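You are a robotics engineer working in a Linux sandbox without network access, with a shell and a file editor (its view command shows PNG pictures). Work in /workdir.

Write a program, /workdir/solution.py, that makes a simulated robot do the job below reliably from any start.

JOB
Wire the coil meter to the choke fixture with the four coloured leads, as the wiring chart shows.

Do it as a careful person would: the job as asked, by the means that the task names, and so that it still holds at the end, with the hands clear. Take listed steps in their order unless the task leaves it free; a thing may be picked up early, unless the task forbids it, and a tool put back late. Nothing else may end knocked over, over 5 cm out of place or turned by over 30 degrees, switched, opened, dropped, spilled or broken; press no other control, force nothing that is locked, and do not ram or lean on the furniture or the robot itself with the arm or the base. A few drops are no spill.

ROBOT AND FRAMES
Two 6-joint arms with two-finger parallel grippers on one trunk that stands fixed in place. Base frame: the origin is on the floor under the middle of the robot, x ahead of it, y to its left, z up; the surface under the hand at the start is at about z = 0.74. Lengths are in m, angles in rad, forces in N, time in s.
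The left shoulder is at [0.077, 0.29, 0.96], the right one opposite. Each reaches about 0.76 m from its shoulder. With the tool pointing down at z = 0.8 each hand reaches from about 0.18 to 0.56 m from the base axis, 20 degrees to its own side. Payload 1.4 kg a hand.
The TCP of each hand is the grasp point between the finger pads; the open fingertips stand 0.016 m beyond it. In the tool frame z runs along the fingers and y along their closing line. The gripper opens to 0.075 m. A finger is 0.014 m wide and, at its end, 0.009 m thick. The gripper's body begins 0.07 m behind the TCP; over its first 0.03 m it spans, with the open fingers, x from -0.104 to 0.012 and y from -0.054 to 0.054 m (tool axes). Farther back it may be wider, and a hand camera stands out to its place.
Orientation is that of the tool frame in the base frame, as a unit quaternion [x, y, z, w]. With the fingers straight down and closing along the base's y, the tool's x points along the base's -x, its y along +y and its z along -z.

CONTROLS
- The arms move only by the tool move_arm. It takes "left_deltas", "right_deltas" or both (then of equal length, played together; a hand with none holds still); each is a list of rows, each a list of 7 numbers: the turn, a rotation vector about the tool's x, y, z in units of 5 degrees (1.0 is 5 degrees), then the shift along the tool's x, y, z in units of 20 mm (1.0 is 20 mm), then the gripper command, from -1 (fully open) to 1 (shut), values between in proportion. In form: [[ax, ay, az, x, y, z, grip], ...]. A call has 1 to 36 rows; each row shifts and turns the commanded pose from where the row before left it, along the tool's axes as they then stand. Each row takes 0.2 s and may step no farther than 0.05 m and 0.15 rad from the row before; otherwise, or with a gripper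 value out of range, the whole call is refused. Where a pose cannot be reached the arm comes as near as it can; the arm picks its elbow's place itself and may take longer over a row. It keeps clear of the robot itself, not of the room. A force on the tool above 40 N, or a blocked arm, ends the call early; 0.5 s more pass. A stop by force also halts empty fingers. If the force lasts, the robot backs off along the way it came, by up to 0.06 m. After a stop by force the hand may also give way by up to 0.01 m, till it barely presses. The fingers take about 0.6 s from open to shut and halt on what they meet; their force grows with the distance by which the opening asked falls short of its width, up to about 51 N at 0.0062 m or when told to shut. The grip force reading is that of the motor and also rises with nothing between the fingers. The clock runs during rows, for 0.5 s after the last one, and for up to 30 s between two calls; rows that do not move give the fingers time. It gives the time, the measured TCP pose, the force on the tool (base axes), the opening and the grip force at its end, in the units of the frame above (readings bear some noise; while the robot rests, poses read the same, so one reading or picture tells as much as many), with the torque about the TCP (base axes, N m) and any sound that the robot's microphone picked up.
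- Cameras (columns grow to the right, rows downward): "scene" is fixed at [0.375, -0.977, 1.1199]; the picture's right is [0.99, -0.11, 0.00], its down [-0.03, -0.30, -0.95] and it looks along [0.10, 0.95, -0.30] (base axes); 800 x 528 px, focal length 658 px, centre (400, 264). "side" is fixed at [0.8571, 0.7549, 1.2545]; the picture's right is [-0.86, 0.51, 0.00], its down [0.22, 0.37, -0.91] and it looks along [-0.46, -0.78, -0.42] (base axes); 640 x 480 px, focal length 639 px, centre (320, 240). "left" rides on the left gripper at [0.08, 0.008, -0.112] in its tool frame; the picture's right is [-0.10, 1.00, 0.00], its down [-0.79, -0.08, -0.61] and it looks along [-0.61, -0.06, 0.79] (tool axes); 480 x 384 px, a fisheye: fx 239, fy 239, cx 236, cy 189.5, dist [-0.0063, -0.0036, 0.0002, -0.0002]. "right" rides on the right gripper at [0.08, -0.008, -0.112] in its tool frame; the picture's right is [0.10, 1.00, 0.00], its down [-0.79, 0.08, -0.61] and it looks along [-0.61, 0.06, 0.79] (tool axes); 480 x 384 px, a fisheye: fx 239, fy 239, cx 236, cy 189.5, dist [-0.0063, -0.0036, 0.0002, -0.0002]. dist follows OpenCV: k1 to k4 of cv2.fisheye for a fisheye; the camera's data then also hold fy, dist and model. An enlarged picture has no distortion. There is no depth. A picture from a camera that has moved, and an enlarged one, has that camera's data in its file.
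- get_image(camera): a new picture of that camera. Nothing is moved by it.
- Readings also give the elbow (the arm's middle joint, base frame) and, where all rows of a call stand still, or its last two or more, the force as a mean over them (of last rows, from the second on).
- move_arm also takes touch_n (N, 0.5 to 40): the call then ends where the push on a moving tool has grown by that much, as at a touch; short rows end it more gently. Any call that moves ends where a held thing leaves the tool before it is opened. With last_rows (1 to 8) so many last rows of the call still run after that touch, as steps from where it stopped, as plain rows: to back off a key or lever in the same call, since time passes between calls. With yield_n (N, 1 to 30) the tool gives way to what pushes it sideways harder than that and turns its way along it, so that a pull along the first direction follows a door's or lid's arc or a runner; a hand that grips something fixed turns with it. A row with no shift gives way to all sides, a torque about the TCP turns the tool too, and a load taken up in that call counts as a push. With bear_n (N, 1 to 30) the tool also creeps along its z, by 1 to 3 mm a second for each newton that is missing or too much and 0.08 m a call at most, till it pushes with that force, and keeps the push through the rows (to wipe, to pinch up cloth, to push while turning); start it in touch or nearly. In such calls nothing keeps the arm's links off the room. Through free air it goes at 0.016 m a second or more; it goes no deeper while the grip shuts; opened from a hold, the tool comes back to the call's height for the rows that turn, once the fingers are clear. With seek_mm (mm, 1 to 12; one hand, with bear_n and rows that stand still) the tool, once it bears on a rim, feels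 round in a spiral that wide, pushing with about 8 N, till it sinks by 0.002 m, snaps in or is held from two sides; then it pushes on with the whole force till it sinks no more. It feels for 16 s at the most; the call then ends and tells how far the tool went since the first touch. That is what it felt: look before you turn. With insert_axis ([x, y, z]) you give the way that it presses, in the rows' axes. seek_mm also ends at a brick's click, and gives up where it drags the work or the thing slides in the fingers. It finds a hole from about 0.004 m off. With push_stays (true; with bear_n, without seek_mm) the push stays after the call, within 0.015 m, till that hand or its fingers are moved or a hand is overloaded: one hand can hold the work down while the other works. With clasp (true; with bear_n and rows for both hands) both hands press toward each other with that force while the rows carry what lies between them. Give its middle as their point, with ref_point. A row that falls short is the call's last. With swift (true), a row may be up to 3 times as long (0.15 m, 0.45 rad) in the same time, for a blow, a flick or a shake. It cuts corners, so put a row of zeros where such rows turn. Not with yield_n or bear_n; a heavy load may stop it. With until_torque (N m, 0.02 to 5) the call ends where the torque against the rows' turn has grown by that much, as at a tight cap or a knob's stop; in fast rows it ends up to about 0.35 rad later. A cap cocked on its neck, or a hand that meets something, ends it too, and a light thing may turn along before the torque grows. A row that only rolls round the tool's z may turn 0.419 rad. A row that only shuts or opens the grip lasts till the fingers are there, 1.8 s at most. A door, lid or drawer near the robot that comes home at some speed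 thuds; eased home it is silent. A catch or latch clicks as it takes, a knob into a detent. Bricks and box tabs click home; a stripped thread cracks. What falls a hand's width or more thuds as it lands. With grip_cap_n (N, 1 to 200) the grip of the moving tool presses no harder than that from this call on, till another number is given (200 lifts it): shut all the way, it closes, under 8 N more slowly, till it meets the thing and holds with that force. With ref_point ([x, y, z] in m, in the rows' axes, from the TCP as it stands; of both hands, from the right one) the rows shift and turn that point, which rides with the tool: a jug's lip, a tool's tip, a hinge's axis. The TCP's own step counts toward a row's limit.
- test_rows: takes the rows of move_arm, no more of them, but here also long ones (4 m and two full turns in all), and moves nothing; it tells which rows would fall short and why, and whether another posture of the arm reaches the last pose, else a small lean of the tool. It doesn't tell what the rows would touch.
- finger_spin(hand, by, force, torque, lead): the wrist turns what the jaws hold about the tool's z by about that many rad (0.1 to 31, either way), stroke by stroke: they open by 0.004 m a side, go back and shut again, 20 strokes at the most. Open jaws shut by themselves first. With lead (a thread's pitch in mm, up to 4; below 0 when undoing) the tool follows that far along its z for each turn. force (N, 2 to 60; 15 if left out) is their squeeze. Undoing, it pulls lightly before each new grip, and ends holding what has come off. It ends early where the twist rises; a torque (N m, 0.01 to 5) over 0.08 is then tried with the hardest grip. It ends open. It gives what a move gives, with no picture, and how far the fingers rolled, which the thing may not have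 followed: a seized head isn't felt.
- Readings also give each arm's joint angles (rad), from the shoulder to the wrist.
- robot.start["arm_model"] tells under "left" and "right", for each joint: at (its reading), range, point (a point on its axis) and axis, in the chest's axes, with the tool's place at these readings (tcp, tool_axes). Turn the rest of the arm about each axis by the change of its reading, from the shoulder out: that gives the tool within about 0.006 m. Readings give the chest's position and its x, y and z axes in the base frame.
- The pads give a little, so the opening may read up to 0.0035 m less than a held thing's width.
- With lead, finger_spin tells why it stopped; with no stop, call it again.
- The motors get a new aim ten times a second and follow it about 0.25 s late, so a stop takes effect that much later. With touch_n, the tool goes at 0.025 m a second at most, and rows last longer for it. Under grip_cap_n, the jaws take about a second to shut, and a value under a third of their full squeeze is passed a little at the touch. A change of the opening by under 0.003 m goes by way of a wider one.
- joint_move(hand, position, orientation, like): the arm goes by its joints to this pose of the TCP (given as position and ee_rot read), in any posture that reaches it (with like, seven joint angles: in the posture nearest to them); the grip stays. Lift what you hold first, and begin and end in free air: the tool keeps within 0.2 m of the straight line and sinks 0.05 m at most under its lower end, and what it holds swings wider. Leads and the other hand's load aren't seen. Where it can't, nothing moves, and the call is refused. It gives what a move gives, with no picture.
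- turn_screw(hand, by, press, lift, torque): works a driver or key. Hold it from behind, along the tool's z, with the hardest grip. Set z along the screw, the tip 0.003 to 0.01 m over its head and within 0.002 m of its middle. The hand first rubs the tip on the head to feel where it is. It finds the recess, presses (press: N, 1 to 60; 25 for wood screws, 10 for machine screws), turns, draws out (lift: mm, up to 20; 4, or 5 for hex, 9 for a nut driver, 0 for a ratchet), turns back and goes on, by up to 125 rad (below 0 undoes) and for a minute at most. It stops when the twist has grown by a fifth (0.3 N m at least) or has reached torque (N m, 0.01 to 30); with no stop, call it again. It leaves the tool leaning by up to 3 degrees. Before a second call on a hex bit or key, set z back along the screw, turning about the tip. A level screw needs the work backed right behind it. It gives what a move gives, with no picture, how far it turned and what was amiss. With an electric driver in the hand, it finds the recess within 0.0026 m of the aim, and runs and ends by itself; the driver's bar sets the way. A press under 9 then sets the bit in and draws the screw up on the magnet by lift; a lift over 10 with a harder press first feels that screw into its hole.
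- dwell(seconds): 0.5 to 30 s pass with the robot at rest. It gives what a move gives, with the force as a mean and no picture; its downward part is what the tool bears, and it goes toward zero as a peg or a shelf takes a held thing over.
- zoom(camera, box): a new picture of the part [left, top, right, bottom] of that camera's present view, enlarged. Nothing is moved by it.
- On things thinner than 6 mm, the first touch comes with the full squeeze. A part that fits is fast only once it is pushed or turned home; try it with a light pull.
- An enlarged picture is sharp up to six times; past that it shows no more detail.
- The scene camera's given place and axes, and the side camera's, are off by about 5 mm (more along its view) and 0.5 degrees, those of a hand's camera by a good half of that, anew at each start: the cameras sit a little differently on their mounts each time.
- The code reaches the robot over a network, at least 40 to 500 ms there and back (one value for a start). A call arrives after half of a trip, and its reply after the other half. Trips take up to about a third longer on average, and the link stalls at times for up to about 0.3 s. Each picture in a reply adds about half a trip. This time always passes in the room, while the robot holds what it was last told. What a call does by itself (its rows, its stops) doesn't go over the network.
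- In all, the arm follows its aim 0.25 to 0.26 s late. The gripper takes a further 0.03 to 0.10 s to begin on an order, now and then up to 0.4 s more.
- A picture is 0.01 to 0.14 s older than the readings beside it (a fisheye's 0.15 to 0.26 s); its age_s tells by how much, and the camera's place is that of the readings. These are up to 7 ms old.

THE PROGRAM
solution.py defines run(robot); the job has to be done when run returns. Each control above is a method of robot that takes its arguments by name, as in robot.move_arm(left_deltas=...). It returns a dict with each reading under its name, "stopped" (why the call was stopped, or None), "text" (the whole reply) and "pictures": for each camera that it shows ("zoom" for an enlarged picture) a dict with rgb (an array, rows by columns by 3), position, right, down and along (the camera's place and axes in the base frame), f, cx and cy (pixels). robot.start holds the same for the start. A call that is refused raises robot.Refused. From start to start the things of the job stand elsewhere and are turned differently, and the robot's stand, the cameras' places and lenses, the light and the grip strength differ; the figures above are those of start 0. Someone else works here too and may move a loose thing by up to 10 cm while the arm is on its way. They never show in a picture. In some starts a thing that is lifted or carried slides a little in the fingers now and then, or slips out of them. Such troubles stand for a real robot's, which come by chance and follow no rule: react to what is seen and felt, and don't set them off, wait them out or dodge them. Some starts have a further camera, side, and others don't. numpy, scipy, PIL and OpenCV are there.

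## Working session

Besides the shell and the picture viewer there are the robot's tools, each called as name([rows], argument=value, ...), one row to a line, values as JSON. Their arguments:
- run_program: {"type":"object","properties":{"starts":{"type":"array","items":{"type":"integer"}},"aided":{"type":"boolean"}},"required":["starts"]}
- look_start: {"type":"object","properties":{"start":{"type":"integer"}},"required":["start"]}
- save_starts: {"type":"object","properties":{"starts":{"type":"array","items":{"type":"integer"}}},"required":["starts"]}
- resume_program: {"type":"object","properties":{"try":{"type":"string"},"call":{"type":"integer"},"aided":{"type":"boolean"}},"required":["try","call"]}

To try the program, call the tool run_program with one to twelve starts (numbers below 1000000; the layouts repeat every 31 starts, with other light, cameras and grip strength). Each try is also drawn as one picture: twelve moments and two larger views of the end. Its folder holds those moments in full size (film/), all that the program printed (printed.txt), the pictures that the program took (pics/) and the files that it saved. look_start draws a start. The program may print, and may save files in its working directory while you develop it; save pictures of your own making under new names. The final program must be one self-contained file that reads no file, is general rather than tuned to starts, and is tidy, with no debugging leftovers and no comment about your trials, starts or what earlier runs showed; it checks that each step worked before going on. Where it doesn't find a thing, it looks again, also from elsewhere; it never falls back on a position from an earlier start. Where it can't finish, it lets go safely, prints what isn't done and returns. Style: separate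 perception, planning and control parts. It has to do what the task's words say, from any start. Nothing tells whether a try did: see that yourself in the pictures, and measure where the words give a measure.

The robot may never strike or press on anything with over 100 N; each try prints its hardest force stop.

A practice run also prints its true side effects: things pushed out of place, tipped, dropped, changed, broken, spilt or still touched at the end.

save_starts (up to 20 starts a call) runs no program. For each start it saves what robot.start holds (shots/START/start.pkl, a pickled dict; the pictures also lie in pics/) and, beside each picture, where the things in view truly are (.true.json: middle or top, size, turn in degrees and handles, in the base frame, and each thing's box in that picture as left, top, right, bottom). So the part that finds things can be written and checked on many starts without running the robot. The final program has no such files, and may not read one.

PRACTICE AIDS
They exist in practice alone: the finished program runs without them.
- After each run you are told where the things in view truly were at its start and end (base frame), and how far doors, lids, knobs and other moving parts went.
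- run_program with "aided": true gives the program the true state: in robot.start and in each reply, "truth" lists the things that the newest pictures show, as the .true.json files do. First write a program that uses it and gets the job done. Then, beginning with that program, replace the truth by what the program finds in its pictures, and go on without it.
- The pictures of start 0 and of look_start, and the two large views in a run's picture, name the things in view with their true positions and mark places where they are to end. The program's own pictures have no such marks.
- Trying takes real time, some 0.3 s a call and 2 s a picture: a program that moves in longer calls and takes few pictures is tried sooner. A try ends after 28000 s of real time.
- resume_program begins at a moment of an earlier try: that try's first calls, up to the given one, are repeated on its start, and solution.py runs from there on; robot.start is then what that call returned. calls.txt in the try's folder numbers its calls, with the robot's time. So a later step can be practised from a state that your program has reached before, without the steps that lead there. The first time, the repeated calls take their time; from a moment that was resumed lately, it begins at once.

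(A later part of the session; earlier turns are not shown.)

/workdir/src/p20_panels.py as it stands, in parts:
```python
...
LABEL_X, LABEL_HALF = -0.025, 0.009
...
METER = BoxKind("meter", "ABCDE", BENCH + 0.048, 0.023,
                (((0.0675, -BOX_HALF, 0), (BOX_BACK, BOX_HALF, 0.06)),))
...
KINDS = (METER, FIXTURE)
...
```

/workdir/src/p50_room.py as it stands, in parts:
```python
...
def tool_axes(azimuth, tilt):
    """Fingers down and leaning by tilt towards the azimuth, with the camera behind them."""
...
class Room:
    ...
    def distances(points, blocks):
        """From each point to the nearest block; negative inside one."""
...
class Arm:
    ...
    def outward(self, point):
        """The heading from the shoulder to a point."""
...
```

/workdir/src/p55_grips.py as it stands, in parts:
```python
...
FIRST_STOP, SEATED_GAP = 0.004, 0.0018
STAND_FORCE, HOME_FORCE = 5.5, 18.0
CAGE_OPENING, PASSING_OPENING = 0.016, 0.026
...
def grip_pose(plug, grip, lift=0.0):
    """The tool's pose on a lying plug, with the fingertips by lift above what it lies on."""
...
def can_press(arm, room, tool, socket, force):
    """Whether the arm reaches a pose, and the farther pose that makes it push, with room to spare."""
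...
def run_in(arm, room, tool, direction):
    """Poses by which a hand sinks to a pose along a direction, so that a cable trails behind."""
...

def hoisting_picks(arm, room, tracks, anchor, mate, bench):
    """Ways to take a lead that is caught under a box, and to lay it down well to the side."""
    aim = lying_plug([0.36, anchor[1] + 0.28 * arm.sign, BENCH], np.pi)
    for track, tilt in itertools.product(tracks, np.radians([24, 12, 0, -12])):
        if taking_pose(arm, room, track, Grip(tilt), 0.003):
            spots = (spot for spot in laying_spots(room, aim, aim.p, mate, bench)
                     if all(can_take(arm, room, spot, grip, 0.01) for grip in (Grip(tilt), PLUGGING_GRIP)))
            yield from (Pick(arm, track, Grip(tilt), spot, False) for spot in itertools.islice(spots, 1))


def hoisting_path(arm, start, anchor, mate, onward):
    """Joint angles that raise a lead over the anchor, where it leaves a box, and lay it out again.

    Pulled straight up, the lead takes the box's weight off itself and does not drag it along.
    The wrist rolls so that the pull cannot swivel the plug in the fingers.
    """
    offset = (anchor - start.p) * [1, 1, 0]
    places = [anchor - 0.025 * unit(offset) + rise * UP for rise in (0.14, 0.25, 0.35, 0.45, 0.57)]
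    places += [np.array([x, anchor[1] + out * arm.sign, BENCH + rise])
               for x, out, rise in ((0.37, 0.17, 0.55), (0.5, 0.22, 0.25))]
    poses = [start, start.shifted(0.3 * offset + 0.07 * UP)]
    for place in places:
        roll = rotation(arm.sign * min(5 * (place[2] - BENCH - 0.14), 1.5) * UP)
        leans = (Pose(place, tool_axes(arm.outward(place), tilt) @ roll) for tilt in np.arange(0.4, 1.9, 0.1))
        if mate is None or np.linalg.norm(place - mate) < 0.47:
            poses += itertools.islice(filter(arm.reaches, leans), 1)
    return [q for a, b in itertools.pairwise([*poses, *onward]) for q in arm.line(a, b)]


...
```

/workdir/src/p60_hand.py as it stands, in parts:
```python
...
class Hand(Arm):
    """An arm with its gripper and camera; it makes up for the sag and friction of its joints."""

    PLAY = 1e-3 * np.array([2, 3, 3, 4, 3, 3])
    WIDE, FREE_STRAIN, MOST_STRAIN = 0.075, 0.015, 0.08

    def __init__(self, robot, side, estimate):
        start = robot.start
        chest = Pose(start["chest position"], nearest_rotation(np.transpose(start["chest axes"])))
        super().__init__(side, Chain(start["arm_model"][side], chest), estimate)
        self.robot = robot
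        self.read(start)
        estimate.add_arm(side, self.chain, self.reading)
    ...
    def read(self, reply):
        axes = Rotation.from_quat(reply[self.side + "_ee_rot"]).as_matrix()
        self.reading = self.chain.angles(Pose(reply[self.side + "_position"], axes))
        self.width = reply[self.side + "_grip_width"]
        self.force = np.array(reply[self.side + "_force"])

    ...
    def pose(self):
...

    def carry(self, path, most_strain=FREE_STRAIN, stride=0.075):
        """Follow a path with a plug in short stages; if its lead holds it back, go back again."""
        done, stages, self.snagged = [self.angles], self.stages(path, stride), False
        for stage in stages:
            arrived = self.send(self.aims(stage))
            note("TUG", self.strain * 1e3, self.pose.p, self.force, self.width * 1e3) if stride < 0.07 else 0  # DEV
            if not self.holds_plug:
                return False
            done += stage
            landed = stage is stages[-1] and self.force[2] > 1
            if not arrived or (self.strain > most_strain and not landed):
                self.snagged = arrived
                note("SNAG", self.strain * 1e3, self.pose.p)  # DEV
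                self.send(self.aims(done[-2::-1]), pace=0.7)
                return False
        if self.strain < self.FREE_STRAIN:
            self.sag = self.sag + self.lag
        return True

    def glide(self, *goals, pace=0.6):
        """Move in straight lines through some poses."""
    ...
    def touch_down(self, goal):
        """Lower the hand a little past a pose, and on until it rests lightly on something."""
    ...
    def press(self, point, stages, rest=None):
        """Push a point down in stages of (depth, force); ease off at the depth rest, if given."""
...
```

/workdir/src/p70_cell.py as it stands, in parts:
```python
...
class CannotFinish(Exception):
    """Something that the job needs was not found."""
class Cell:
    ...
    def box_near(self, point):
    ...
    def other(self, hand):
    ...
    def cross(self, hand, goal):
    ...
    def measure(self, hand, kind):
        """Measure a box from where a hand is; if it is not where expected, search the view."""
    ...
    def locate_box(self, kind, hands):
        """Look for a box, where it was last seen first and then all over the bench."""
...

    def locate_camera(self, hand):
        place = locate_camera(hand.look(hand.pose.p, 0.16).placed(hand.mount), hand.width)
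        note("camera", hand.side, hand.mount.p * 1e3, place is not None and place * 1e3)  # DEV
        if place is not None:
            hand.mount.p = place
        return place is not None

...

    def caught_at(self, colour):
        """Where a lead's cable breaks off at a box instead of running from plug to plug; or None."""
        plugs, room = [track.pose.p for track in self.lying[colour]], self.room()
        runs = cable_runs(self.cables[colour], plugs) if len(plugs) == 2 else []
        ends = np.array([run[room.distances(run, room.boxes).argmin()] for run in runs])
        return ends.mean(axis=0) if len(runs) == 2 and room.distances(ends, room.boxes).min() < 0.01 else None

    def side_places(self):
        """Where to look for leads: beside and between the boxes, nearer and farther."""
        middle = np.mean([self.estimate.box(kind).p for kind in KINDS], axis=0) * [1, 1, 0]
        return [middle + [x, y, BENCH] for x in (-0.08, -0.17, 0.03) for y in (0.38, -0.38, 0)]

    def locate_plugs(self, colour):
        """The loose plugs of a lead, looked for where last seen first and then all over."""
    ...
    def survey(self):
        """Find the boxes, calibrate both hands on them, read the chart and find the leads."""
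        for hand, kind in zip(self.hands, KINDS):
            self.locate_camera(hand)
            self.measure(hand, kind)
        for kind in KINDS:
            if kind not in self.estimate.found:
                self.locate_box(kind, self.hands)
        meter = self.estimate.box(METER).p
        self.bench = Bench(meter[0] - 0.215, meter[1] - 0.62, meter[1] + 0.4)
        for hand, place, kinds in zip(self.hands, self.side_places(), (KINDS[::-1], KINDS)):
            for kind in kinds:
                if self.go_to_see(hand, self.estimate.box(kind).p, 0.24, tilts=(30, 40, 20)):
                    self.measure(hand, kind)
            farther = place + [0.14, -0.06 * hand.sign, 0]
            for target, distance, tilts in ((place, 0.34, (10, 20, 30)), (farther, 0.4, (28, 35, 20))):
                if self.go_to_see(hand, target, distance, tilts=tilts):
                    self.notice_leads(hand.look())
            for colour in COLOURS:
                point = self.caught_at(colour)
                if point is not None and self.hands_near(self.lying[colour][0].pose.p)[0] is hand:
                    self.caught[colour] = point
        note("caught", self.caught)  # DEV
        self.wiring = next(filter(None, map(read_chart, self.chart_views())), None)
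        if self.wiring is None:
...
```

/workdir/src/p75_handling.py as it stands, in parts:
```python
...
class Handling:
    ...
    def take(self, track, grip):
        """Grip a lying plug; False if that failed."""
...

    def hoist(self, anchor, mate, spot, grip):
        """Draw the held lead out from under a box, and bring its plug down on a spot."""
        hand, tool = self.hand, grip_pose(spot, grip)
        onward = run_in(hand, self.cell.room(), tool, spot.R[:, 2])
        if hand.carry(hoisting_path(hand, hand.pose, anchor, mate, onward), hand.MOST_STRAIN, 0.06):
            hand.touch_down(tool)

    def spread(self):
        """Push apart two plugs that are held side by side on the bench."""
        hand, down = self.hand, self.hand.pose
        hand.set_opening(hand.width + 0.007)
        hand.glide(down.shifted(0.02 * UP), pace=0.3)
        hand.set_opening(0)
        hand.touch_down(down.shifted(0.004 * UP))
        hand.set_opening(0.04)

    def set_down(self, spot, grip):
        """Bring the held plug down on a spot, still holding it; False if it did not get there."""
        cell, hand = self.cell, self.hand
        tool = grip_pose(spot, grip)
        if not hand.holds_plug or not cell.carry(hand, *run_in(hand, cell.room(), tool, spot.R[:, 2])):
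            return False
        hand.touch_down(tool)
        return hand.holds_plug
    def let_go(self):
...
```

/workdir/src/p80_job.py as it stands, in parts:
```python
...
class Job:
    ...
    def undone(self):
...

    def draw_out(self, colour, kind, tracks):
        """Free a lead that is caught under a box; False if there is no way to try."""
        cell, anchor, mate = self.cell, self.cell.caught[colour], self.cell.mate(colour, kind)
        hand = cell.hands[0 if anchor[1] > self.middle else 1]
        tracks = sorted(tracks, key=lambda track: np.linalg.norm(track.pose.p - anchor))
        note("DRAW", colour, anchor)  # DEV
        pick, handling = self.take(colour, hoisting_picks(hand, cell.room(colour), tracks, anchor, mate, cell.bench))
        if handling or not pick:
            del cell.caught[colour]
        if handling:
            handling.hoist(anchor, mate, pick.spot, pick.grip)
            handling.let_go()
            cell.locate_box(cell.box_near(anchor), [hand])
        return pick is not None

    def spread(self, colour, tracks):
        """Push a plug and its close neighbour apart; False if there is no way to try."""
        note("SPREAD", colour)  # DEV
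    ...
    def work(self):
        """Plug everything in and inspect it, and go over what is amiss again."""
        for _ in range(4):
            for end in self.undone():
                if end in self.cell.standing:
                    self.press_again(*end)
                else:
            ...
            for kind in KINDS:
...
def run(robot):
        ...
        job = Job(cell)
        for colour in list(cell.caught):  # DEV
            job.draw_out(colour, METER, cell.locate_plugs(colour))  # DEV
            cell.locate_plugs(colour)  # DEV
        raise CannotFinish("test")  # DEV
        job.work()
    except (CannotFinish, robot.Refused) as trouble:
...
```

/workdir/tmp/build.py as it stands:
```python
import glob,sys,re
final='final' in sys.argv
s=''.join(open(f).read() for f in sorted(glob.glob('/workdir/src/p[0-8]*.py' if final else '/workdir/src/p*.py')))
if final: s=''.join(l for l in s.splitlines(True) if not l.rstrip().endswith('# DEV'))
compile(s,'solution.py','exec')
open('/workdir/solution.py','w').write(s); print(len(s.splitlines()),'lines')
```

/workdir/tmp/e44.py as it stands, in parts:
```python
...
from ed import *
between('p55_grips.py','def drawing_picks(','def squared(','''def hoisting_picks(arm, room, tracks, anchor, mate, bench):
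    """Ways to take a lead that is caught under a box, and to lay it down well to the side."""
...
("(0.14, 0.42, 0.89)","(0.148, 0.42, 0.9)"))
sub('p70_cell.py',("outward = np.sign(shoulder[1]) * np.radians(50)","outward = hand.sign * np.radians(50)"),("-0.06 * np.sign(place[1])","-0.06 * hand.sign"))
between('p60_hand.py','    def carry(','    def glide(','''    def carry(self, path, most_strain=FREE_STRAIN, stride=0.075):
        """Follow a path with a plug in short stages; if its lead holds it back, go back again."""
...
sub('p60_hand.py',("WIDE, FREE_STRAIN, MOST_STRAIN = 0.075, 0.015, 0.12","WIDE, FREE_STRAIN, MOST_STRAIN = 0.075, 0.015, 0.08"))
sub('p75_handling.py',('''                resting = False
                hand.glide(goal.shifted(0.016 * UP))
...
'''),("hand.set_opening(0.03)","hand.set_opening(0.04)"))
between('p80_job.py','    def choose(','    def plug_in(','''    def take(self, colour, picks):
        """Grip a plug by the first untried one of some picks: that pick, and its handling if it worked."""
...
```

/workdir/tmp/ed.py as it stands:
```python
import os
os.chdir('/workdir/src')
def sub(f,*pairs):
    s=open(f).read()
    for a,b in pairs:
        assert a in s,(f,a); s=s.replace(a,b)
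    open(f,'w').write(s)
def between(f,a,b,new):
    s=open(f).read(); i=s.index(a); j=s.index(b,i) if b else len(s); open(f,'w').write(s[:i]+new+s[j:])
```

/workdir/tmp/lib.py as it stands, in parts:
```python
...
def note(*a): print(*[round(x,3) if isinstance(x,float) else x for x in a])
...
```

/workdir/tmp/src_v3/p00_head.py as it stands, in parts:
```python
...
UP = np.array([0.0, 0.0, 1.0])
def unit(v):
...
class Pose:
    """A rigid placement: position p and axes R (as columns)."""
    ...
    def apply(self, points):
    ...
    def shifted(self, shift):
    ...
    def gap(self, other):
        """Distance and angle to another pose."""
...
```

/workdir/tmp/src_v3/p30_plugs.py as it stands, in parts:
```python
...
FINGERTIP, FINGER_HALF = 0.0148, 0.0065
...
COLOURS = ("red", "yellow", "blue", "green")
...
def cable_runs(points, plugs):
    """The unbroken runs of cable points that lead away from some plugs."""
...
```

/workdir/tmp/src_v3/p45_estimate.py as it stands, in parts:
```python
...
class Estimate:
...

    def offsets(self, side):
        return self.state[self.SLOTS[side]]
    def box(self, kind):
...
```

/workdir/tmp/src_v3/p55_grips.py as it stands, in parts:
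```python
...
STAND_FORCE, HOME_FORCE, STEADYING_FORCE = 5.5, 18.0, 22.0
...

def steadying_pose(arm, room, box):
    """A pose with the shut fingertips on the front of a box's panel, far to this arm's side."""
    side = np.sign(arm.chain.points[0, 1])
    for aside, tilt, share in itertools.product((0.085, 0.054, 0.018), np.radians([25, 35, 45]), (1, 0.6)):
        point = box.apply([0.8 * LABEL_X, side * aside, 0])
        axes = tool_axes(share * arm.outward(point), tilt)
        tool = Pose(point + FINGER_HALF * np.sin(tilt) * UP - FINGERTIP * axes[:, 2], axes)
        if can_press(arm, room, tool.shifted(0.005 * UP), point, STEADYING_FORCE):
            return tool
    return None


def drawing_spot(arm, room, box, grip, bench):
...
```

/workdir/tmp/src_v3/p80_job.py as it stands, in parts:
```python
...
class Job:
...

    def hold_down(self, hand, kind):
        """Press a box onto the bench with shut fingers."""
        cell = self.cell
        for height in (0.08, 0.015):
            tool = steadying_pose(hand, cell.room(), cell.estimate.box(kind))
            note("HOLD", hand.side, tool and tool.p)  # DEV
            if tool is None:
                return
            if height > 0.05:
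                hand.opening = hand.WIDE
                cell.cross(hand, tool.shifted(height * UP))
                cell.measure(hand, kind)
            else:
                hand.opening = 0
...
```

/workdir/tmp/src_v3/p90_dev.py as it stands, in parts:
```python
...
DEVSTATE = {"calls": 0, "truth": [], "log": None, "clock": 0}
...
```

View /workdir/tmp/a.png

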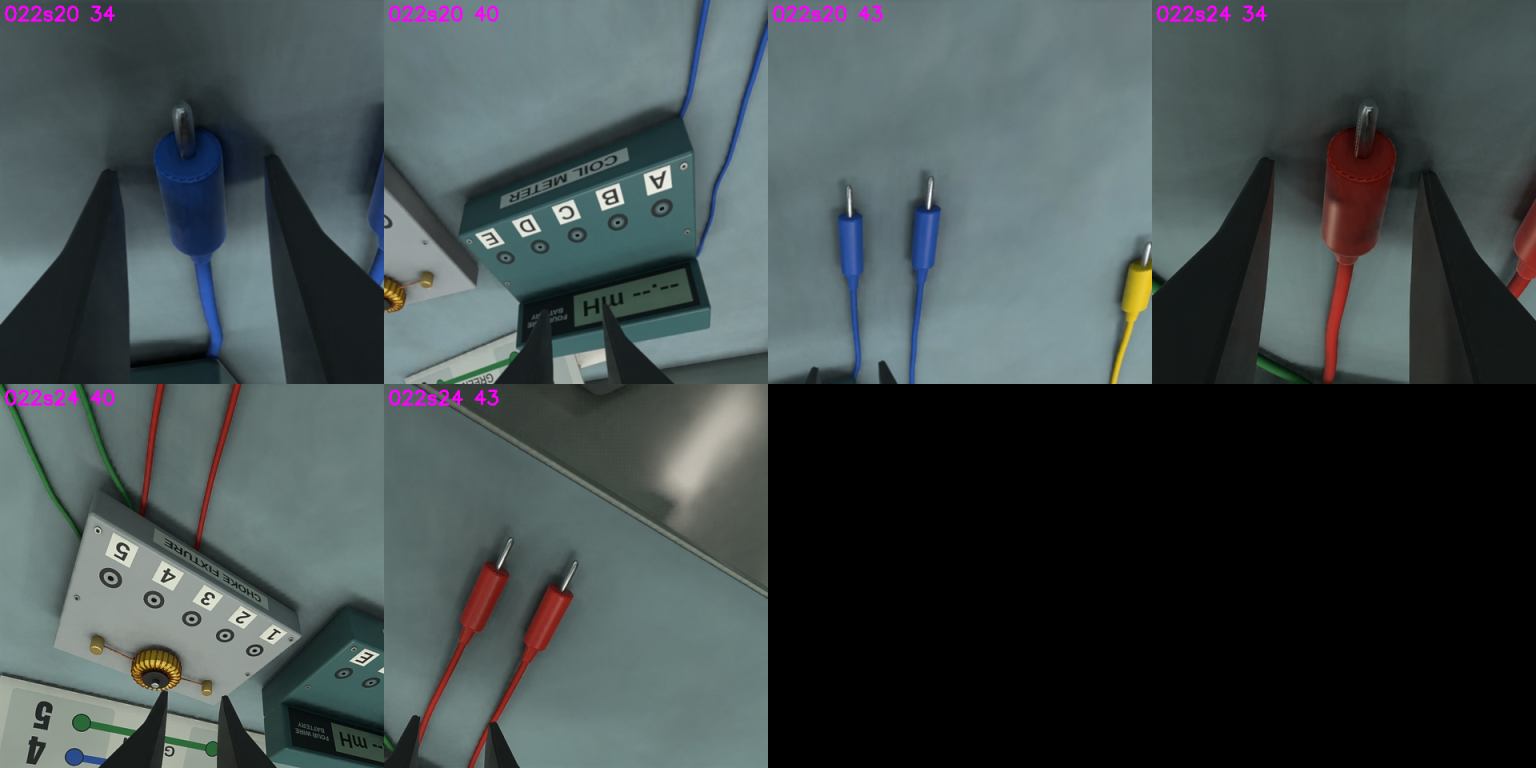

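```bash
cd /workdir/tmp; cp -r ../src src_v4; cat > e45.py <<'E'
from ed import *
sub('p55_grips.py',
("STAND_FORCE, HOME_FORCE = 5.5, 18.0","STAND_FORCE, HOME_FORCE, STEADYING_FORCE = 5.5, 18.0, 8.0"),
("def hoisting_picks(", '''def steadying_pose(arm, room, box):
    """A pose with the shut fingertips on the front of a box's panel, far to this arm's side."""
    for aside, tilt, share in itertools.product((0.085, 0.054, 0.018), np.radians([25, 35, 45]), (1, 0.6)):
        point = box.apply([0.8 * LABEL_X, arm.sign * aside, 0])
        axes = tool_axes(share * arm.outward(point), tilt)
        tool = Pose(point + FINGER_HALF * np.sin(tilt) * UP - FINGERTIP * axes[:, 2], axes)
        if can_press(arm, room, tool.shifted(0.005 * UP), point, STEADYING_FORCE):
            return tool
    return None


def hoisting_picks('''),
('''    for track, tilt in itertools.product(tracks, np.radians([24, 12, 0, -12])):
''','''    tracks = sorted(tracks, key=lambda track: -arm.sign * track.pose.p[1])
    for track, tilt in itertools.product(tracks, np.radians([24, 12, 0, -12])):
'''),
('''    places = [anchor - 0.025 * unit(offset) + rise * UP for rise in (0.14, 0.25, 0.35, 0.45, 0.57)]
''','''    places = [anchor - (0.01 + 0.15 * rise) * unit(offset) + rise * UP
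              for rise in (0.14, 0.25, 0.35, 0.45, 0.57)]
'''))
sub('p60_hand.py',
("WIDE, FREE_STRAIN, MOST_STRAIN = 0.075, 0.015, 0.08","WIDE, FREE_STRAIN = 0.075, 0.015"),
('''        axes = Rotation.from_quat(reply[self.side + "_ee_rot"]).as_matrix()
''','''        axes, self.reply = Rotation.from_quat(reply[self.side + "_ee_rot"]).as_matrix(), reply
'''),
('''    def carry(self, path, most_strain=FREE_STRAIN, stride=0.075):
        """Follow a path with a plug in short stages; if its lead holds it back, go back again."""
''','''    def carry(self, path, held_back=None, stride=0.075):
        """Follow a path with a plug in short stages; if its lead holds it back, go back again."""
        held_back = held_back or (lambda: self.strain > self.FREE_STRAIN)
'''),
("(self.strain > most_strain and not landed)","(held_back() and not landed)"))
between('p75_handling.py','    def hoist(','    def spread(','''    def hoist(self, anchor, mate, spot, grip):
        """Draw the held lead out from under a box, and bring its plug down on a spot.

        The other hand holds the far side of the box down, and feels if the box comes along.
        """
        cell, hand, tool = self.cell, self.hand, grip_pose(spot, grip)
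        helper = cell.other(hand)
        rest = cell.hold_down(helper, cell.box_near(anchor))

        def held_back():
            helper.read(hand.reply)
            note("HELPER", (helper.pose.p - rest) * 1e3, helper.force)  # DEV
            return hand.force[2] < -MOST_PULL or np.linalg.norm(helper.pose.p - rest) > 0.025

        onward = run_in(hand, cell.room(), tool, spot.R[:, 2])
        freed = hand.carry(hoisting_path(hand, hand.pose, anchor, mate, onward), held_back, 0.06)
        if freed:
            hand.touch_down(tool)
        helper.glide(helper.pose.shifted(0.04 * UP))
        helper.opening = helper.WIDE
        return freed

''')
sub('p55_grips.py',("STAND_FORCE, HOME_FORCE, STEADYING_FORCE = 5.5, 18.0, 8.0","STAND_FORCE, HOME_FORCE, STEADYING_FORCE, MOST_PULL = 5.5, 18.0, 8.0, 16.0"))
sub('p70_cell.py',
('''    def locate_camera(self, hand):''','''    def hold_down(self, hand, kind):
        """Press a box onto the bench with shut fingers; gives the place where the hand rests."""
        tool = steadying_pose(hand, self.room(), self.estimate.box(kind))
        if tool and self.cross(hand, tool.shifted(0.08 * UP)) and self.measure(hand, kind):
            tool = steadying_pose(hand, self.room(), self.estimate.box(kind)) or tool
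            hand.opening = 0
            hand.glide(tool.shifted(0.015 * UP))
            hand.touch_down(tool)
            hand.press(hand.pose.apply([0, 0, FINGERTIP]), [(0, STEADYING_FORCE)])
            note("HOLD", hand.side, tool.p, hand.pose.p, hand.force)  # DEV
        return hand.pose.p

    def locate_camera(self, hand):'''))
between('p70_cell.py','    def caught_at(','    def side_places(','''    def caught_at(self, colour, hand):
        """Where a lead runs onto a box, or its outer strand under one; None if it lies free."""
        plugs, room = [track.pose.p for track in self.lying[colour]], self.room()
        runs = cable_runs(self.cables[colour], plugs) if len(plugs) == 2 else []
        gaps = [room.distances(run, room.boxes) for run in runs]
        ends = [run[gap.argmin()] for run, gap in zip(runs, gaps)]
        if runs and min(map(np.min, gaps)) < (0.01 if len(runs) == 2 else -0.001):
            return max(ends, key=lambda end: end[0] + hand.sign * end[1])
        return None

''')
sub('p70_cell.py',("point = self.caught_at(colour)","point = self.caught_at(colour, hand)"))
sub('p45_estimate.py',('''    def offsets(self, side):''','''    def loosen(self):
        """Trust earlier sightings less, as of a box that has stood tilted on a lead."""
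        self.doubt += 0.01 ** 2 * np.eye(18)

    def offsets(self, side):'''))
between('p80_job.py','    def draw_out(','    def spread(','''    def draw_out(self, colour, kind, tracks):
        """Free a lead that is caught under a box; False if there is no way to try."""
        cell, anchor, mate = self.cell, self.cell.caught[colour], self.cell.mate(colour, kind)
        hand = cell.hands[0 if anchor[1] > self.middle else 1]
        note("DRAW", colour, anchor)  # DEV
        pick, handling = self.take(colour, hoisting_picks(hand, cell.room(colour), tracks, anchor, mate, cell.bench))
        if not pick or (handling and handling.hoist(anchor, mate, pick.spot, pick.grip)):
            del cell.caught[colour]
        elif handling and hand.snagged:
            self.failed.append(pick)
        if handling:
            handling.let_go()
            cell.estimate.loosen()
            cell.locate_box(cell.box_near(anchor), [hand])
        return pick is not None

''')
sub('p80_job.py',('''        for colour in list(cell.caught):  # DEV
            job.draw_out(colour, METER, cell.locate_plugs(colour))  # DEV
            cell.locate_plugs(colour)  # DEV
        raise CannotFinish("test")  # DEV
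''',''),
('''        for _ in range(4):
            for end in self.undone():
''','''        for colour, kind in self.ends():
            for _ in range(2):
                if colour in self.cell.caught:
                    self.draw_out(colour, kind, self.cell.locate_plugs(colour))
        for colour in COLOURS: self.cell.locate_plugs(colour)  # DEV
        for kind in KINDS: self.cell.locate_box(kind, self.cell.hands); note("BOX", [(t["name"], t["centre"], t["yaw"]) for t in DEVSTATE["truth"] if kind.name in t["name"]])  # DEV
        raise CannotFinish("test")  # DEV
        for _ in range(4):
            for end in self.undone():
'''))
E
python e45.py; python build.py; cat lib.py | head -80; cat t30.py | head -40
```

```text
2309 lines
import sys,pickle,json,time,glob,os
sys.path.insert(0,'/workdir/tmp')
exec(''.join(open(f).read() for f in sorted(glob.glob('/workdir/src/p[0-8]*.py'))))
np.set_printoptions(precision=3,suppress=True,linewidth=200)
from mont import mont
def start(st): return pickle.load(open(f'/workdir/shots/{st}/start.pkl','rb'))
def things(st):
    T={}
    for f in glob.glob(f'/workdir/shots/{st}/pics/*.true.json'):
        for t in json.load(open(f))['things']: T[(t['name'],tuple(t['centre']))]=t
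    return list(T.values())
def true_box(T,kind):
    m=[t for t in T if kind.name in t['name']]
    if not m: return None
    m=m[0]; az=np.radians(m['yaw']+90); c=np.array(m['centre'])-0.035*bearing(az); c[2]=kind.top
    return Pose(c,rotation(az*UP))
def dots(v,px,col=(255,0,255),im=None,k=1):
    if im is None: im=cv2.resize(v.rgb.clip(0,255).astype(np.uint8)[:,:,::-1].copy(),None,fx=k,fy=k,interpolation=cv2.INTER_CUBIC)
    for p in (np.asarray(px).reshape(-1,2)+.5)*k-.5:
        if np.abs(p).max()<1e4: cv2.circle(im,tuple(np.round(p*16).astype(int).tolist()),14,col,-1,cv2.LINE_AA,4)
    return im
def note(*a): print(*[round(x,3) if isinstance(x,float) else x for x in a])
class Run:
    def __init__(s,name):
        s.dir=glob.glob(f'/workdir/runs/*{name}')[0] if not os.path.isdir(f'/workdir/runs/{name}') else f'/workdir/runs/{name}'
        calls=[int(l.split()[0]) for l in open(s.dir+'/calls.txt') if l.split()[-1] in ('zoom','get_image')]
        files=sorted([f for f in glob.glob(s.dir+'/pics/*.png') if not os.path.basename(f).startswith('000')],key=lambda f:int(os.path.basename(f).split('_')[0]))
        s.files=dict(zip(calls,files)); s.rec={}
        with open(s.dir+'/views.pkl','rb') as f:
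            while True:
                try: r=pickle.load(f)
                except EOFError: break
                s.rec[r['call']]=r
        s.log=open(s.dir+'/log.txt').read().split('\n')
    def img(s,n): return cv2.imread(s.files[n])
    def view(s,n):
        d=json.load(open(s.files[n][:-4]+'.json')); d['rgb']=s.img(n)[:,:,::-1]
        v=View(d)
        if n in s.rec: v.pose=Pose(s.rec[n]['p'],s.rec[n]['R'])
        return v
    def tool(s,n): r=s.rec[n]; return Pose(r['p'],r['R'])@Pose(*r['mount']).inverse()
    def show(s,ns,out='a.png',cols=4,scale=1.0):
        T=[]
        for n in ns:
            n=min((k for k in s.files if k>=n),default=max(s.files)); im=s.img(n); cv2.putText(im,str(n),(5,25),0,.9,(255,0,255),2); T.append(cv2.resize(im,None,fx=scale,fy=scale,interpolation=cv2.INTER_AREA))
        mont(T,'/workdir/tmp/'+out,cols)
from lib import *
C={'red':(0,0,220),'yellow':(0,190,220),'blue':(220,60,0),'green':(0,160,0)}
ims=[]
for st in range(31):
    T=things(st); S=330
    im=np.full((190,395,3),245,np.uint8)
    m=true_box(T,METER)
    y0=m.p[1] if m else 0.1
    def px(p): return (int((y0+0.49-p[1])*S),int((0.78-p[0])*S))
    if m: cv2.line(im,px([m.p[0]+.035-.25,y0+.48]),px([m.p[0]+.035-.25,y0-.71]),(150,150,150),1)
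    for k in KINDS:
        b=true_box(T,k)
        if b: cv2.polylines(im,[np.array([px(b.apply([x,y,0])) for x,y in ((BOX_FRONT,-BOX_HALF),(BOX_FRONT,BOX_HALF),(BOX_BACK,BOX_HALF),(BOX_BACK,-BOX_HALF))])],True,(60,60,60),1,cv2.LINE_AA)
    for c in COLOURS:
        P=[t for t in T if t['name']==c+' plug']; L=[t for t in T if t['name']==c+' lead']
        for t in P:
            d=bearing(np.radians(t['yaw']+90)); p=np.array(t['centre'])
            cv2.line(im,px(p-.015*d),px(p+.015*d),C[c],4,cv2.LINE_AA); cv2.line(im,px(p),px(p+.28*d),C[c],1,cv2.LINE_AA)
        for t in L: cv2.circle(im,px(t['centre']),3,C[c],-1)
    for s in (.29,-.29): cv2.circle(im,px([.077,s]),int(.45*S),(200,200,200),1)
    cv2.putText(im,str(st),(3,18),0,.6,(0,0,0),2); cv2.rectangle(im,(0,0),(394,189),(0,0,0),1); ims.append(im)
mont(ims,'/workdir/tmp/a.png',4)
```

```bash
cd /workdir/tmp; python - <<'E'
from ed import *
sub('p70_cell.py',("gaps = [room.distances(run, room.boxes) for run in runs]","gaps = [room.distances(run + 0.01 * UP, room.boxes) for run in runs]"),
("(0.01 if len(runs) == 2 else -0.001)","(0.01 if len(runs) == 2 else -0.005)"))
E
python build.py
```

```text
2309 lines
```

run_program(starts=[1,14,20,24,4,18,5,3], aided=true)

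```text
start 1: the program ran to its end; ended at 157 s after 96 calls; force stops 0; side effects: none; picture: runs/023_start1/film.png
truly, at the start (base frame, m): red lead middle [0.541, -0.327, 0.743]; red plug middle [0.385, -0.308, 0.746], turned -77.0 degrees; red plug middle [0.396, -0.351, 0.746], turned -77.0 degrees; yellow lead middle [0.566, 0.347, 0.743]; yellow plug middle [0.425, 0.413, 0.746], turned -101.0 degrees; yellow plug middle [0.417, 0.37, 0.746], turned -101.0 degrees; blue lead middle [0.551, 0.16, 0.743]; blue plug middle [0.429, 0.255, 0.746], turned -120.0 degrees; blue plug middle [0.408, 0.216, 0.746], turned -120.0 degrees; green lead middle [0.456, -0.467, 0.743]; green plug middle [0.305, -0.439, 0.746], turned -92.0 degrees; green plug middle [0.303, -0.483, 0.746], turned -92.0 degrees; coil meter middle [0.487, 0.065, 0.794], turned -90.0 degrees; choke fixture middle [0.429, -0.162, 0.771], turned -96.0 degrees
truly, at the end (base frame, m): red lead middle [0.541, -0.327, 0.743]; red plug middle [0.385, -0.308, 0.746], turned -77.0 degrees; red plug middle [0.396, -0.351, 0.746], turned -77.0 degrees; yellow lead middle [0.566, 0.346, 0.743]; yellow plug middle [0.425, 0.414, 0.747], turned -101.0 degrees; yellow plug middle [0.414, 0.355, 0.747], turned -90.0 degrees; blue lead middle [0.387, 0.322, 0.749]; blue plug middle [0.329, 0.458, 0.747], turned -84.0 degrees; blue plug middle [0.348, 0.189, 0.752], turned 67.0 degrees; green lead middle [0.456, -0.467, 0.743]; green plug middle [0.305, -0.439, 0.746], turned -92.0 degrees; green plug middle [0.303, -0.483, 0.746], turned -92.0 degrees; choke fixture middle [0.429, -0.162, 0.771], turned -96.0 degrees
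Stopped early: test
Not done: the yellow lead is not home in socket B of the meter.
Not done: the yellow lead is not home in socket 1 of the fixture.
Not done: the green lead is not home in socket 5 of the fixture.
Not done: the green lead is not home in socket E of the meter.
Not done: the blue lead is not home in socket D of the meter.
Not done: the blue lead is not home in socket 4 of the fixture.
Not done: the red lead is not home in socket 2 of the fixture.
Not done: the red lead is not home in socket A of the meter.
cpu 18

start 14: the program ran to its end; ended at 288 s after 146 calls; force stops 1, the hardest at 40 N; side effects: none; picture: runs/023_start14/film.png
truly, at the start (base frame, m): red lead middle [0.434, -0.193, 0.743]; red plug middle [0.283, -0.219, 0.746], turned -72.0 degrees; red plug middle [0.296, -0.261, 0.746], turned -72.0 degrees; yellow lead middle [0.571, 0.536, 0.743]; yellow plug middle [0.419, 0.509, 0.746], turned -72.0 degrees; yellow plug middle [0.433, 0.467, 0.746], turned -72.0 degrees; blue lead middle [0.49, 0.163, 0.743]; blue plug middle [0.373, 0.265, 0.746], turned -123.0 degrees; blue plug middle [0.349, 0.227, 0.746], turned -123.0 degrees; green lead middle [0.458, -0.287, 0.743]; green plug middle [0.313, -0.338, 0.746], turned -62.0 degrees; green plug middle [0.333, -0.377, 0.746], turned -62.0 degrees; coil meter middle [0.488, 0.115, 0.795], turned -90.0 degrees; choke fixture middle [0.535, -0.106, 0.772], turned -91.0 degrees
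truly, at the end (base frame, m): red lead middle [0.452, -0.341, 0.748]; red plug middle [0.434, -0.348, 0.747], turned 21.0 degrees; red plug middle [0.316, -0.466, 0.747], turned 122.0 degrees; yellow lead middle [0.571, 0.536, 0.743]; yellow plug middle [0.419, 0.509, 0.746], turned -72.0 degrees; yellow plug middle [0.433, 0.467, 0.746], turned -72.0 degrees; blue lead middle [0.464, 0.292, 0.767]; blue plug middle [0.343, 0.442, 0.748], turned -109.0 degrees; blue plug middle [0.403, 0.177, 0.752], turned 159.0 degrees; green lead middle [0.462, -0.294, 0.743]; green plug middle [0.313, -0.338, 0.747], turned -63.0 degrees; green plug middle [0.333, -0.377, 0.747], turned -62.0 degrees
Stopped early: test
Not done: the yellow lead is not home in socket B of the meter.
Not done: the yellow lead is not home in socket 1 of the fixture.
Not done: the green lead is not home in socket 5 of the fixture.
Not done: the green lead is not home in socket E of the meter.
Not done: the red lead is not home in socket 2 of the fixture.
Not done: the red lead is not home in socket A of the meter.
Not done: the blue lead is not home in socket D of the meter.
Not done: the blue lead is not home in socket 4 of the fixture.
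cpu 23

start 20: the program ran to its end; ended at 263 s after 136 calls; force stops 0; side effects: none; picture: runs/023_start20/film.png
truly, at the start (base frame, m): red lead middle [0.419, -0.263, 0.743]; red plug middle [0.285, -0.339, 0.746], turned -52.0 degrees; red plug middle [0.313, -0.374, 0.746], turned -52.0 degrees; yellow lead middle [0.543, 0.386, 0.743]; yellow plug middle [0.389, 0.393, 0.746], turned -84.0 degrees; yellow plug middle [0.393, 0.349, 0.746], turned -84.0 degrees; blue lead middle [0.47, 0.172, 0.743]; blue plug middle [0.326, 0.228, 0.746], turned -103.0 degrees; blue plug middle [0.316, 0.185, 0.746], turned -103.0 degrees; green lead middle [0.477, -0.453, 0.743]; green plug middle [0.324, -0.437, 0.746], turned -88.0 degrees; green plug middle [0.326, -0.481, 0.746], turned -88.0 degrees; choke fixture middle [0.415, -0.165, 0.772], turned -94.0 degrees; coil meter middle [0.488, 0.065, 0.794], turned -90.0 degrees
truly, at the end (base frame, m): red lead middle [0.469, -0.391, 0.761]; red plug middle [0.331, -0.305, 0.753], turned -58.0 degrees; red plug middle [0.341, -0.536, 0.747], turned -79.0 degrees; yellow lead middle [0.543, 0.386, 0.743]; yellow plug middle [0.389, 0.393, 0.746], turned -84.0 degrees; yellow plug middle [0.393, 0.349, 0.746], turned -84.0 degrees; blue lead middle [0.462, 0.21, 0.752]; blue plug middle [0.564, 0.09, 0.747], turned -1.0 degrees; blue plug middle [0.365, 0.177, 0.752], turned 110.0 degrees; green lead middle [0.477, -0.453, 0.743]; green plug middle [0.324, -0.437, 0.747], turned -88.0 degrees; green plug middle [0.326, -0.481, 0.746], turned -88.0 degrees; choke fixture middle [0.361, -0.182, 0.772], turned -126.0 degrees
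Stopped early: test
Not done: the yellow lead is not home in socket B of the meter.
Not done: the yellow lead is not home in socket 1 of the fixture.
Not done: the green lead is not home in socket 5 of the fixture.
Not done: the green lead is not home in socket E of the meter.
Not done: the red lead is not home in socket 2 of the fixture.
Not done: the red lead is not home in socket A of the meter.
Not done: the blue lead is not home in socket D of the meter.
Not done: the blue lead is not home in socket 4 of the fixture.
cpu 23

start 24: the program ran to its end; ended at 559 s after 328 calls; force stops 0; side effects: none; picture: runs/023_start24/film.png
truly, at the start (base frame, m): red lead middle [0.48, -0.052, 0.743]; red plug middle [0.326, -0.047, 0.746], turned -84.0 degrees; red plug middle [0.331, -0.09, 0.746], turned -84.0 degrees; yellow lead middle [0.596, 0.418, 0.743]; yellow plug middle [0.491, 0.531, 0.746], turned -129.0 degrees; yellow plug middle [0.464, 0.497, 0.746], turned -129.0 degrees; blue lead middle [0.479, 0.301, 0.769]; blue plug middle [0.349, 0.353, 0.746], turned -104.0 degrees; blue plug middle [0.338, 0.311, 0.746], turned -104.0 degrees; green lead middle [0.464, -0.113, 0.743]; green plug middle [0.325, -0.18, 0.746], turned -56.0 degrees; green plug middle [0.35, -0.216, 0.746], turned -56.0 degrees; choke fixture middle [0.544, -0.023, 0.773], turned -100.0 degrees; coil meter middle [0.538, 0.215, 0.794], turned -90.0 degrees
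truly, at the end (base frame, m): red lead middle [0.488, -0.078, 0.743]; red plug middle [0.331, -0.038, 0.746], turned -102.0 degrees; red plug middle [0.35, -0.071, 0.747], turned -82.0 degrees; yellow lead middle [0.596, 0.418, 0.743]; yellow plug middle [0.492, 0.532, 0.747], turned -129.0 degrees; yellow plug middle [0.463, 0.497, 0.747], turned -129.0 degrees; blue lead middle [0.51, 0.437, 0.747]; blue plug middle [0.335, 0.486, 0.747], turned -98.0 degrees; blue plug middle [0.419, 0.298, 0.747], turned -37.0 degrees; green lead middle [0.515, -0.302, 0.749]; green plug middle [0.469, -0.219, 0.747], turned 26.0 degrees; green plug middle [0.39, -0.391, 0.747], turned 177.0 degrees
Stopped early: test
Not done: the yellow lead is not home in socket B of the meter.
Not done: the yellow lead is not home in socket 1 of the fixture.
Not done: the green lead is not home in socket 5 of the fixture.
Not done: the green lead is not home in socket E of the meter.
Not done: the blue lead is not home in socket D of the meter.
Not done: the blue lead is not home in socket 4 of the fixture.
Not done: the red lead is not home in socket 2 of the fixture.
Not done: the red lead is not home in socket A of the meter.
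cpu 37

start 4: the program ran to its end; ended at 173 s after 96 calls; force stops 0; side effects: none; picture: runs/023_start4/film.png
truly, at the start (base frame, m): red lead middle [0.477, -0.286, 0.743]; red plug middle [0.328, -0.325, 0.746], turned -67.0 degrees; red plug middle [0.346, -0.366, 0.746], turned -67.0 degrees; yellow lead middle [0.489, 0.323, 0.743]; yellow plug middle [0.346, 0.381, 0.746], turned -104.0 degrees; yellow plug middle [0.336, 0.338, 0.746], turned -104.0 degrees; blue lead middle [0.524, 0.211, 0.743]; blue plug middle [0.379, 0.182, 0.746], turned -84.0 degrees; blue plug middle [0.384, 0.138, 0.746], turned -84.0 degrees; green lead middle [0.563, -0.447, 0.743]; green plug middle [0.413, -0.477, 0.746], turned -70.0 degrees; green plug middle [0.427, -0.518, 0.746], turned -70.0 degrees; choke fixture middle [0.512, -0.173, 0.772], turned -115.0 degrees; coil meter middle [0.537, 0.065, 0.794], turned -90.0 degrees
truly, at the end (base frame, m): red lead middle [0.451, -0.411, 0.755]; red plug middle [0.417, -0.276, 0.752], turned 62.0 degrees; red plug middle [0.365, -0.427, 0.746], turned 133.0 degrees; yellow lead middle [0.489, 0.323, 0.743]; yellow plug middle [0.346, 0.381, 0.746], turned -104.0 degrees; yellow plug middle [0.336, 0.338, 0.746], turned -104.0 degrees; blue lead middle [0.524, 0.211, 0.743]; blue plug middle [0.379, 0.182, 0.746], turned -84.0 degrees; blue plug middle [0.384, 0.138, 0.746], turned -84.0 degrees; green lead middle [0.558, -0.445, 0.743]; green plug middle [0.403, -0.479, 0.747], turned -69.0 degrees; green plug middle [0.427, -0.518, 0.746], turned -70.0 degrees
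Stopped early: test
Not done: the green lead is not home in socket 5 of the fixture.
Not done: the green lead is not home in socket E of the meter.
Not done: the yellow lead is not home in socket B of the meter.
Not done: the yellow lead is not home in socket 1 of the fixture.
Not done: the red lead is not home in socket 2 of the fixture.
Not done: the red lead is not home in socket A of the meter.
Not done: the blue lead is not home in socket D of the meter.
Not done: the blue lead is not home in socket 4 of the fixture.
cpu 20

start 18: the program ran to its end; ended at 189 s after 97 calls; force stops 0; side effects: none; picture: runs/023_start18/film.png
truly, at the start (base frame, m): red lead middle [0.431, -0.35, 0.743]; red plug middle [0.278, -0.331, 0.746], turned -89.0 degrees; red plug middle [0.279, -0.375, 0.746], turned -89.0 degrees; yellow lead middle [0.457, 0.415, 0.743]; yellow plug middle [0.306, 0.383, 0.746], turned -70.0 degrees; yellow plug middle [0.321, 0.342, 0.746], turned -70.0 degrees; blue lead middle [0.555, 0.183, 0.743]; blue plug middle [0.433, 0.277, 0.746], turned -120.0 degrees; blue plug middle [0.411, 0.24, 0.746], turned -120.0 degrees; green lead middle [0.416, -0.523, 0.743]; green plug middle [0.296, -0.426, 0.746], turned -121.0 degrees; green plug middle [0.274, -0.464, 0.746], turned -121.0 degrees; choke fixture middle [0.471, -0.163, 0.771], turned -103.0 degrees; coil meter middle [0.487, 0.065, 0.794], turned -90.0 degrees
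truly, at the end (base frame, m): red lead middle [0.431, -0.35, 0.743]; red plug middle [0.278, -0.331, 0.746], turned -89.0 degrees; red plug middle [0.279, -0.375, 0.746], turned -89.0 degrees; yellow lead middle [0.457, 0.415, 0.743]; yellow plug middle [0.306, 0.383, 0.746], turned -70.0 degrees; yellow plug middle [0.321, 0.342, 0.746], turned -69.0 degrees; blue lead middle [0.523, 0.379, 0.744]; blue plug middle [0.333, 0.448, 0.746], turned -86.0 degrees; blue plug middle [0.427, 0.308, 0.747], turned -92.0 degrees; green lead middle [0.416, -0.523, 0.743]; green plug middle [0.296, -0.426, 0.746], turned -121.0 degrees; green plug middle [0.274, -0.464, 0.746], turned -121.0 degrees
Stopped early: test
Not done: the yellow lead is not home in socket B of the meter.
Not done: the yellow lead is not home in socket 1 of the fixture.
Not done: the green lead is not home in socket 5 of the fixture.
Not done: the green lead is not home in socket E of the meter.
Not done: the red lead is not home in socket 2 of the fixture.
Not done: the red lead is not home in socket A of the meter.
Not done: the blue lead is not home in socket D of the meter.
Not done: the blue lead is not home in socket 4 of the fixture.
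cpu 17

start 5: the program ran to its end; ended at 173 s after 94 calls; force stops 0; side effects: none; picture: runs/023_start5/film.png
truly, at the start (base frame, m): red lead middle [0.484, -0.253, 0.743]; red plug middle [0.331, -0.233, 0.746], turned -90.0 degrees; red plug middle [0.331, -0.277, 0.746], turned -90.0 degrees; yellow lead middle [0.496, 0.419, 0.743]; yellow plug middle [0.346, 0.455, 0.746], turned -95.0 degrees; yellow plug middle [0.342, 0.411, 0.746], turned -95.0 degrees; blue lead middle [0.488, 0.25, 0.743]; blue plug middle [0.339, 0.233, 0.746], turned -85.0 degrees; blue plug middle [0.343, 0.189, 0.746], turned -85.0 degrees; green lead middle [0.492, -0.372, 0.743]; green plug middle [0.344, -0.329, 0.746], turned -98.0 degrees; green plug middle [0.338, -0.372, 0.746], turned -98.0 degrees; choke fixture middle [0.492, -0.121, 0.772], turned -104.0 degrees; coil meter middle [0.537, 0.115, 0.794], turned -90.0 degrees
truly, at the end (base frame, m): red lead middle [0.383, -0.39, 0.768]; red plug middle [0.405, -0.238, 0.753], turned -3.0 degrees; red plug middle [0.433, -0.501, 0.747], turned -58.0 degrees; yellow lead middle [0.496, 0.419, 0.743]; yellow plug middle [0.346, 0.455, 0.746], turned -95.0 degrees; yellow plug middle [0.342, 0.411, 0.746], turned -95.0 degrees; blue lead middle [0.488, 0.25, 0.743]; blue plug middle [0.339, 0.233, 0.746], turned -85.0 degrees; blue plug middle [0.343, 0.189, 0.746], turned -85.0 degrees; green lead middle [0.492, -0.372, 0.743]; green plug middle [0.344, -0.329, 0.746], turned -98.0 degrees; green plug middle [0.338, -0.372, 0.747], turned -98.0 degrees
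Stopped early: test
Not done: the yellow lead is not home in socket B of the meter.
Not done: the yellow lead is not home in socket 1 of the fixture.
Not done: the green lead is not home in socket 5 of the fixture.
Not done: the green lead is not home in socket E of the meter.
Not done: the red lead is not home in socket 2 of the fixture.
Not done: the red lead is not home in socket A of the meter.
Not done: the blue lead is not home in socket D of the meter.
Not done: the blue lead is not home in socket 4 of the fixture.
cpu 19

start 3: the program ran to its end; ended at 178 s after 95 calls; force stops 0; side effects: none; picture: runs/023_start3/film.png
truly, at the start (base frame, m): red lead middle [0.498, -0.34, 0.743]; red plug middle [0.361, -0.268, 0.746], turned -108.0 degrees; red plug middle [0.347, -0.31, 0.746], turned -107.0 degrees; yellow lead middle [0.518, 0.479, 0.743]; yellow plug middle [0.363, 0.473, 0.746], turned -79.0 degrees; yellow plug middle [0.371, 0.43, 0.746], turned -79.0 degrees; blue lead middle [0.544, 0.192, 0.743]; blue plug middle [0.435, 0.301, 0.746], turned -127.0 degrees; blue plug middle [0.408, 0.266, 0.746], turned -127.0 degrees; green lead middle [0.487, -0.396, 0.743]; green plug middle [0.336, -0.393, 0.746], turned -88.0 degrees; green plug middle [0.335, -0.415, 0.746], turned -85.0 degrees; choke fixture middle [0.513, -0.108, 0.771], turned -85.0 degrees; coil meter middle [0.537, 0.115, 0.795], turned -90.0 degrees
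truly, at the end (base frame, m): red lead middle [0.498, -0.34, 0.743]; red plug middle [0.361, -0.268, 0.746], turned -108.0 degrees; red plug middle [0.347, -0.31, 0.746], turned -107.0 degrees; yellow lead middle [0.517, 0.48, 0.743]; yellow plug middle [0.363, 0.473, 0.747], turned -79.0 degrees; yellow plug middle [0.371, 0.43, 0.747], turned -79.0 degrees; blue lead middle [0.433, 0.407, 0.748]; blue plug middle [0.335, 0.373, 0.75], turned -80.0 degrees; blue plug middle [0.296, 0.321, 0.747], turned -38.0 degrees; green lead middle [0.487, -0.396, 0.743]; green plug middle [0.336, -0.393, 0.746], turned -88.0 degrees; green plug middle [0.335, -0.415, 0.746], turned -85.0 degrees
Stopped early: test
Not done: the yellow lead is not home in socket B of the meter.
Not done: the yellow lead is not home in socket 1 of the fixture.
Not done: the green lead is not home in socket 5 of the fixture.
Not done: the green lead is not home in socket E of the meter.
Not done: the red lead is not home in socket 2 of the fixture.
Not done: the red lead is not home in socket A of the meter.
Not done: the blue lead is not home in socket D of the meter.
Not done: the blue lead is not home in socket 4 of the fixture.
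cpu 18
```

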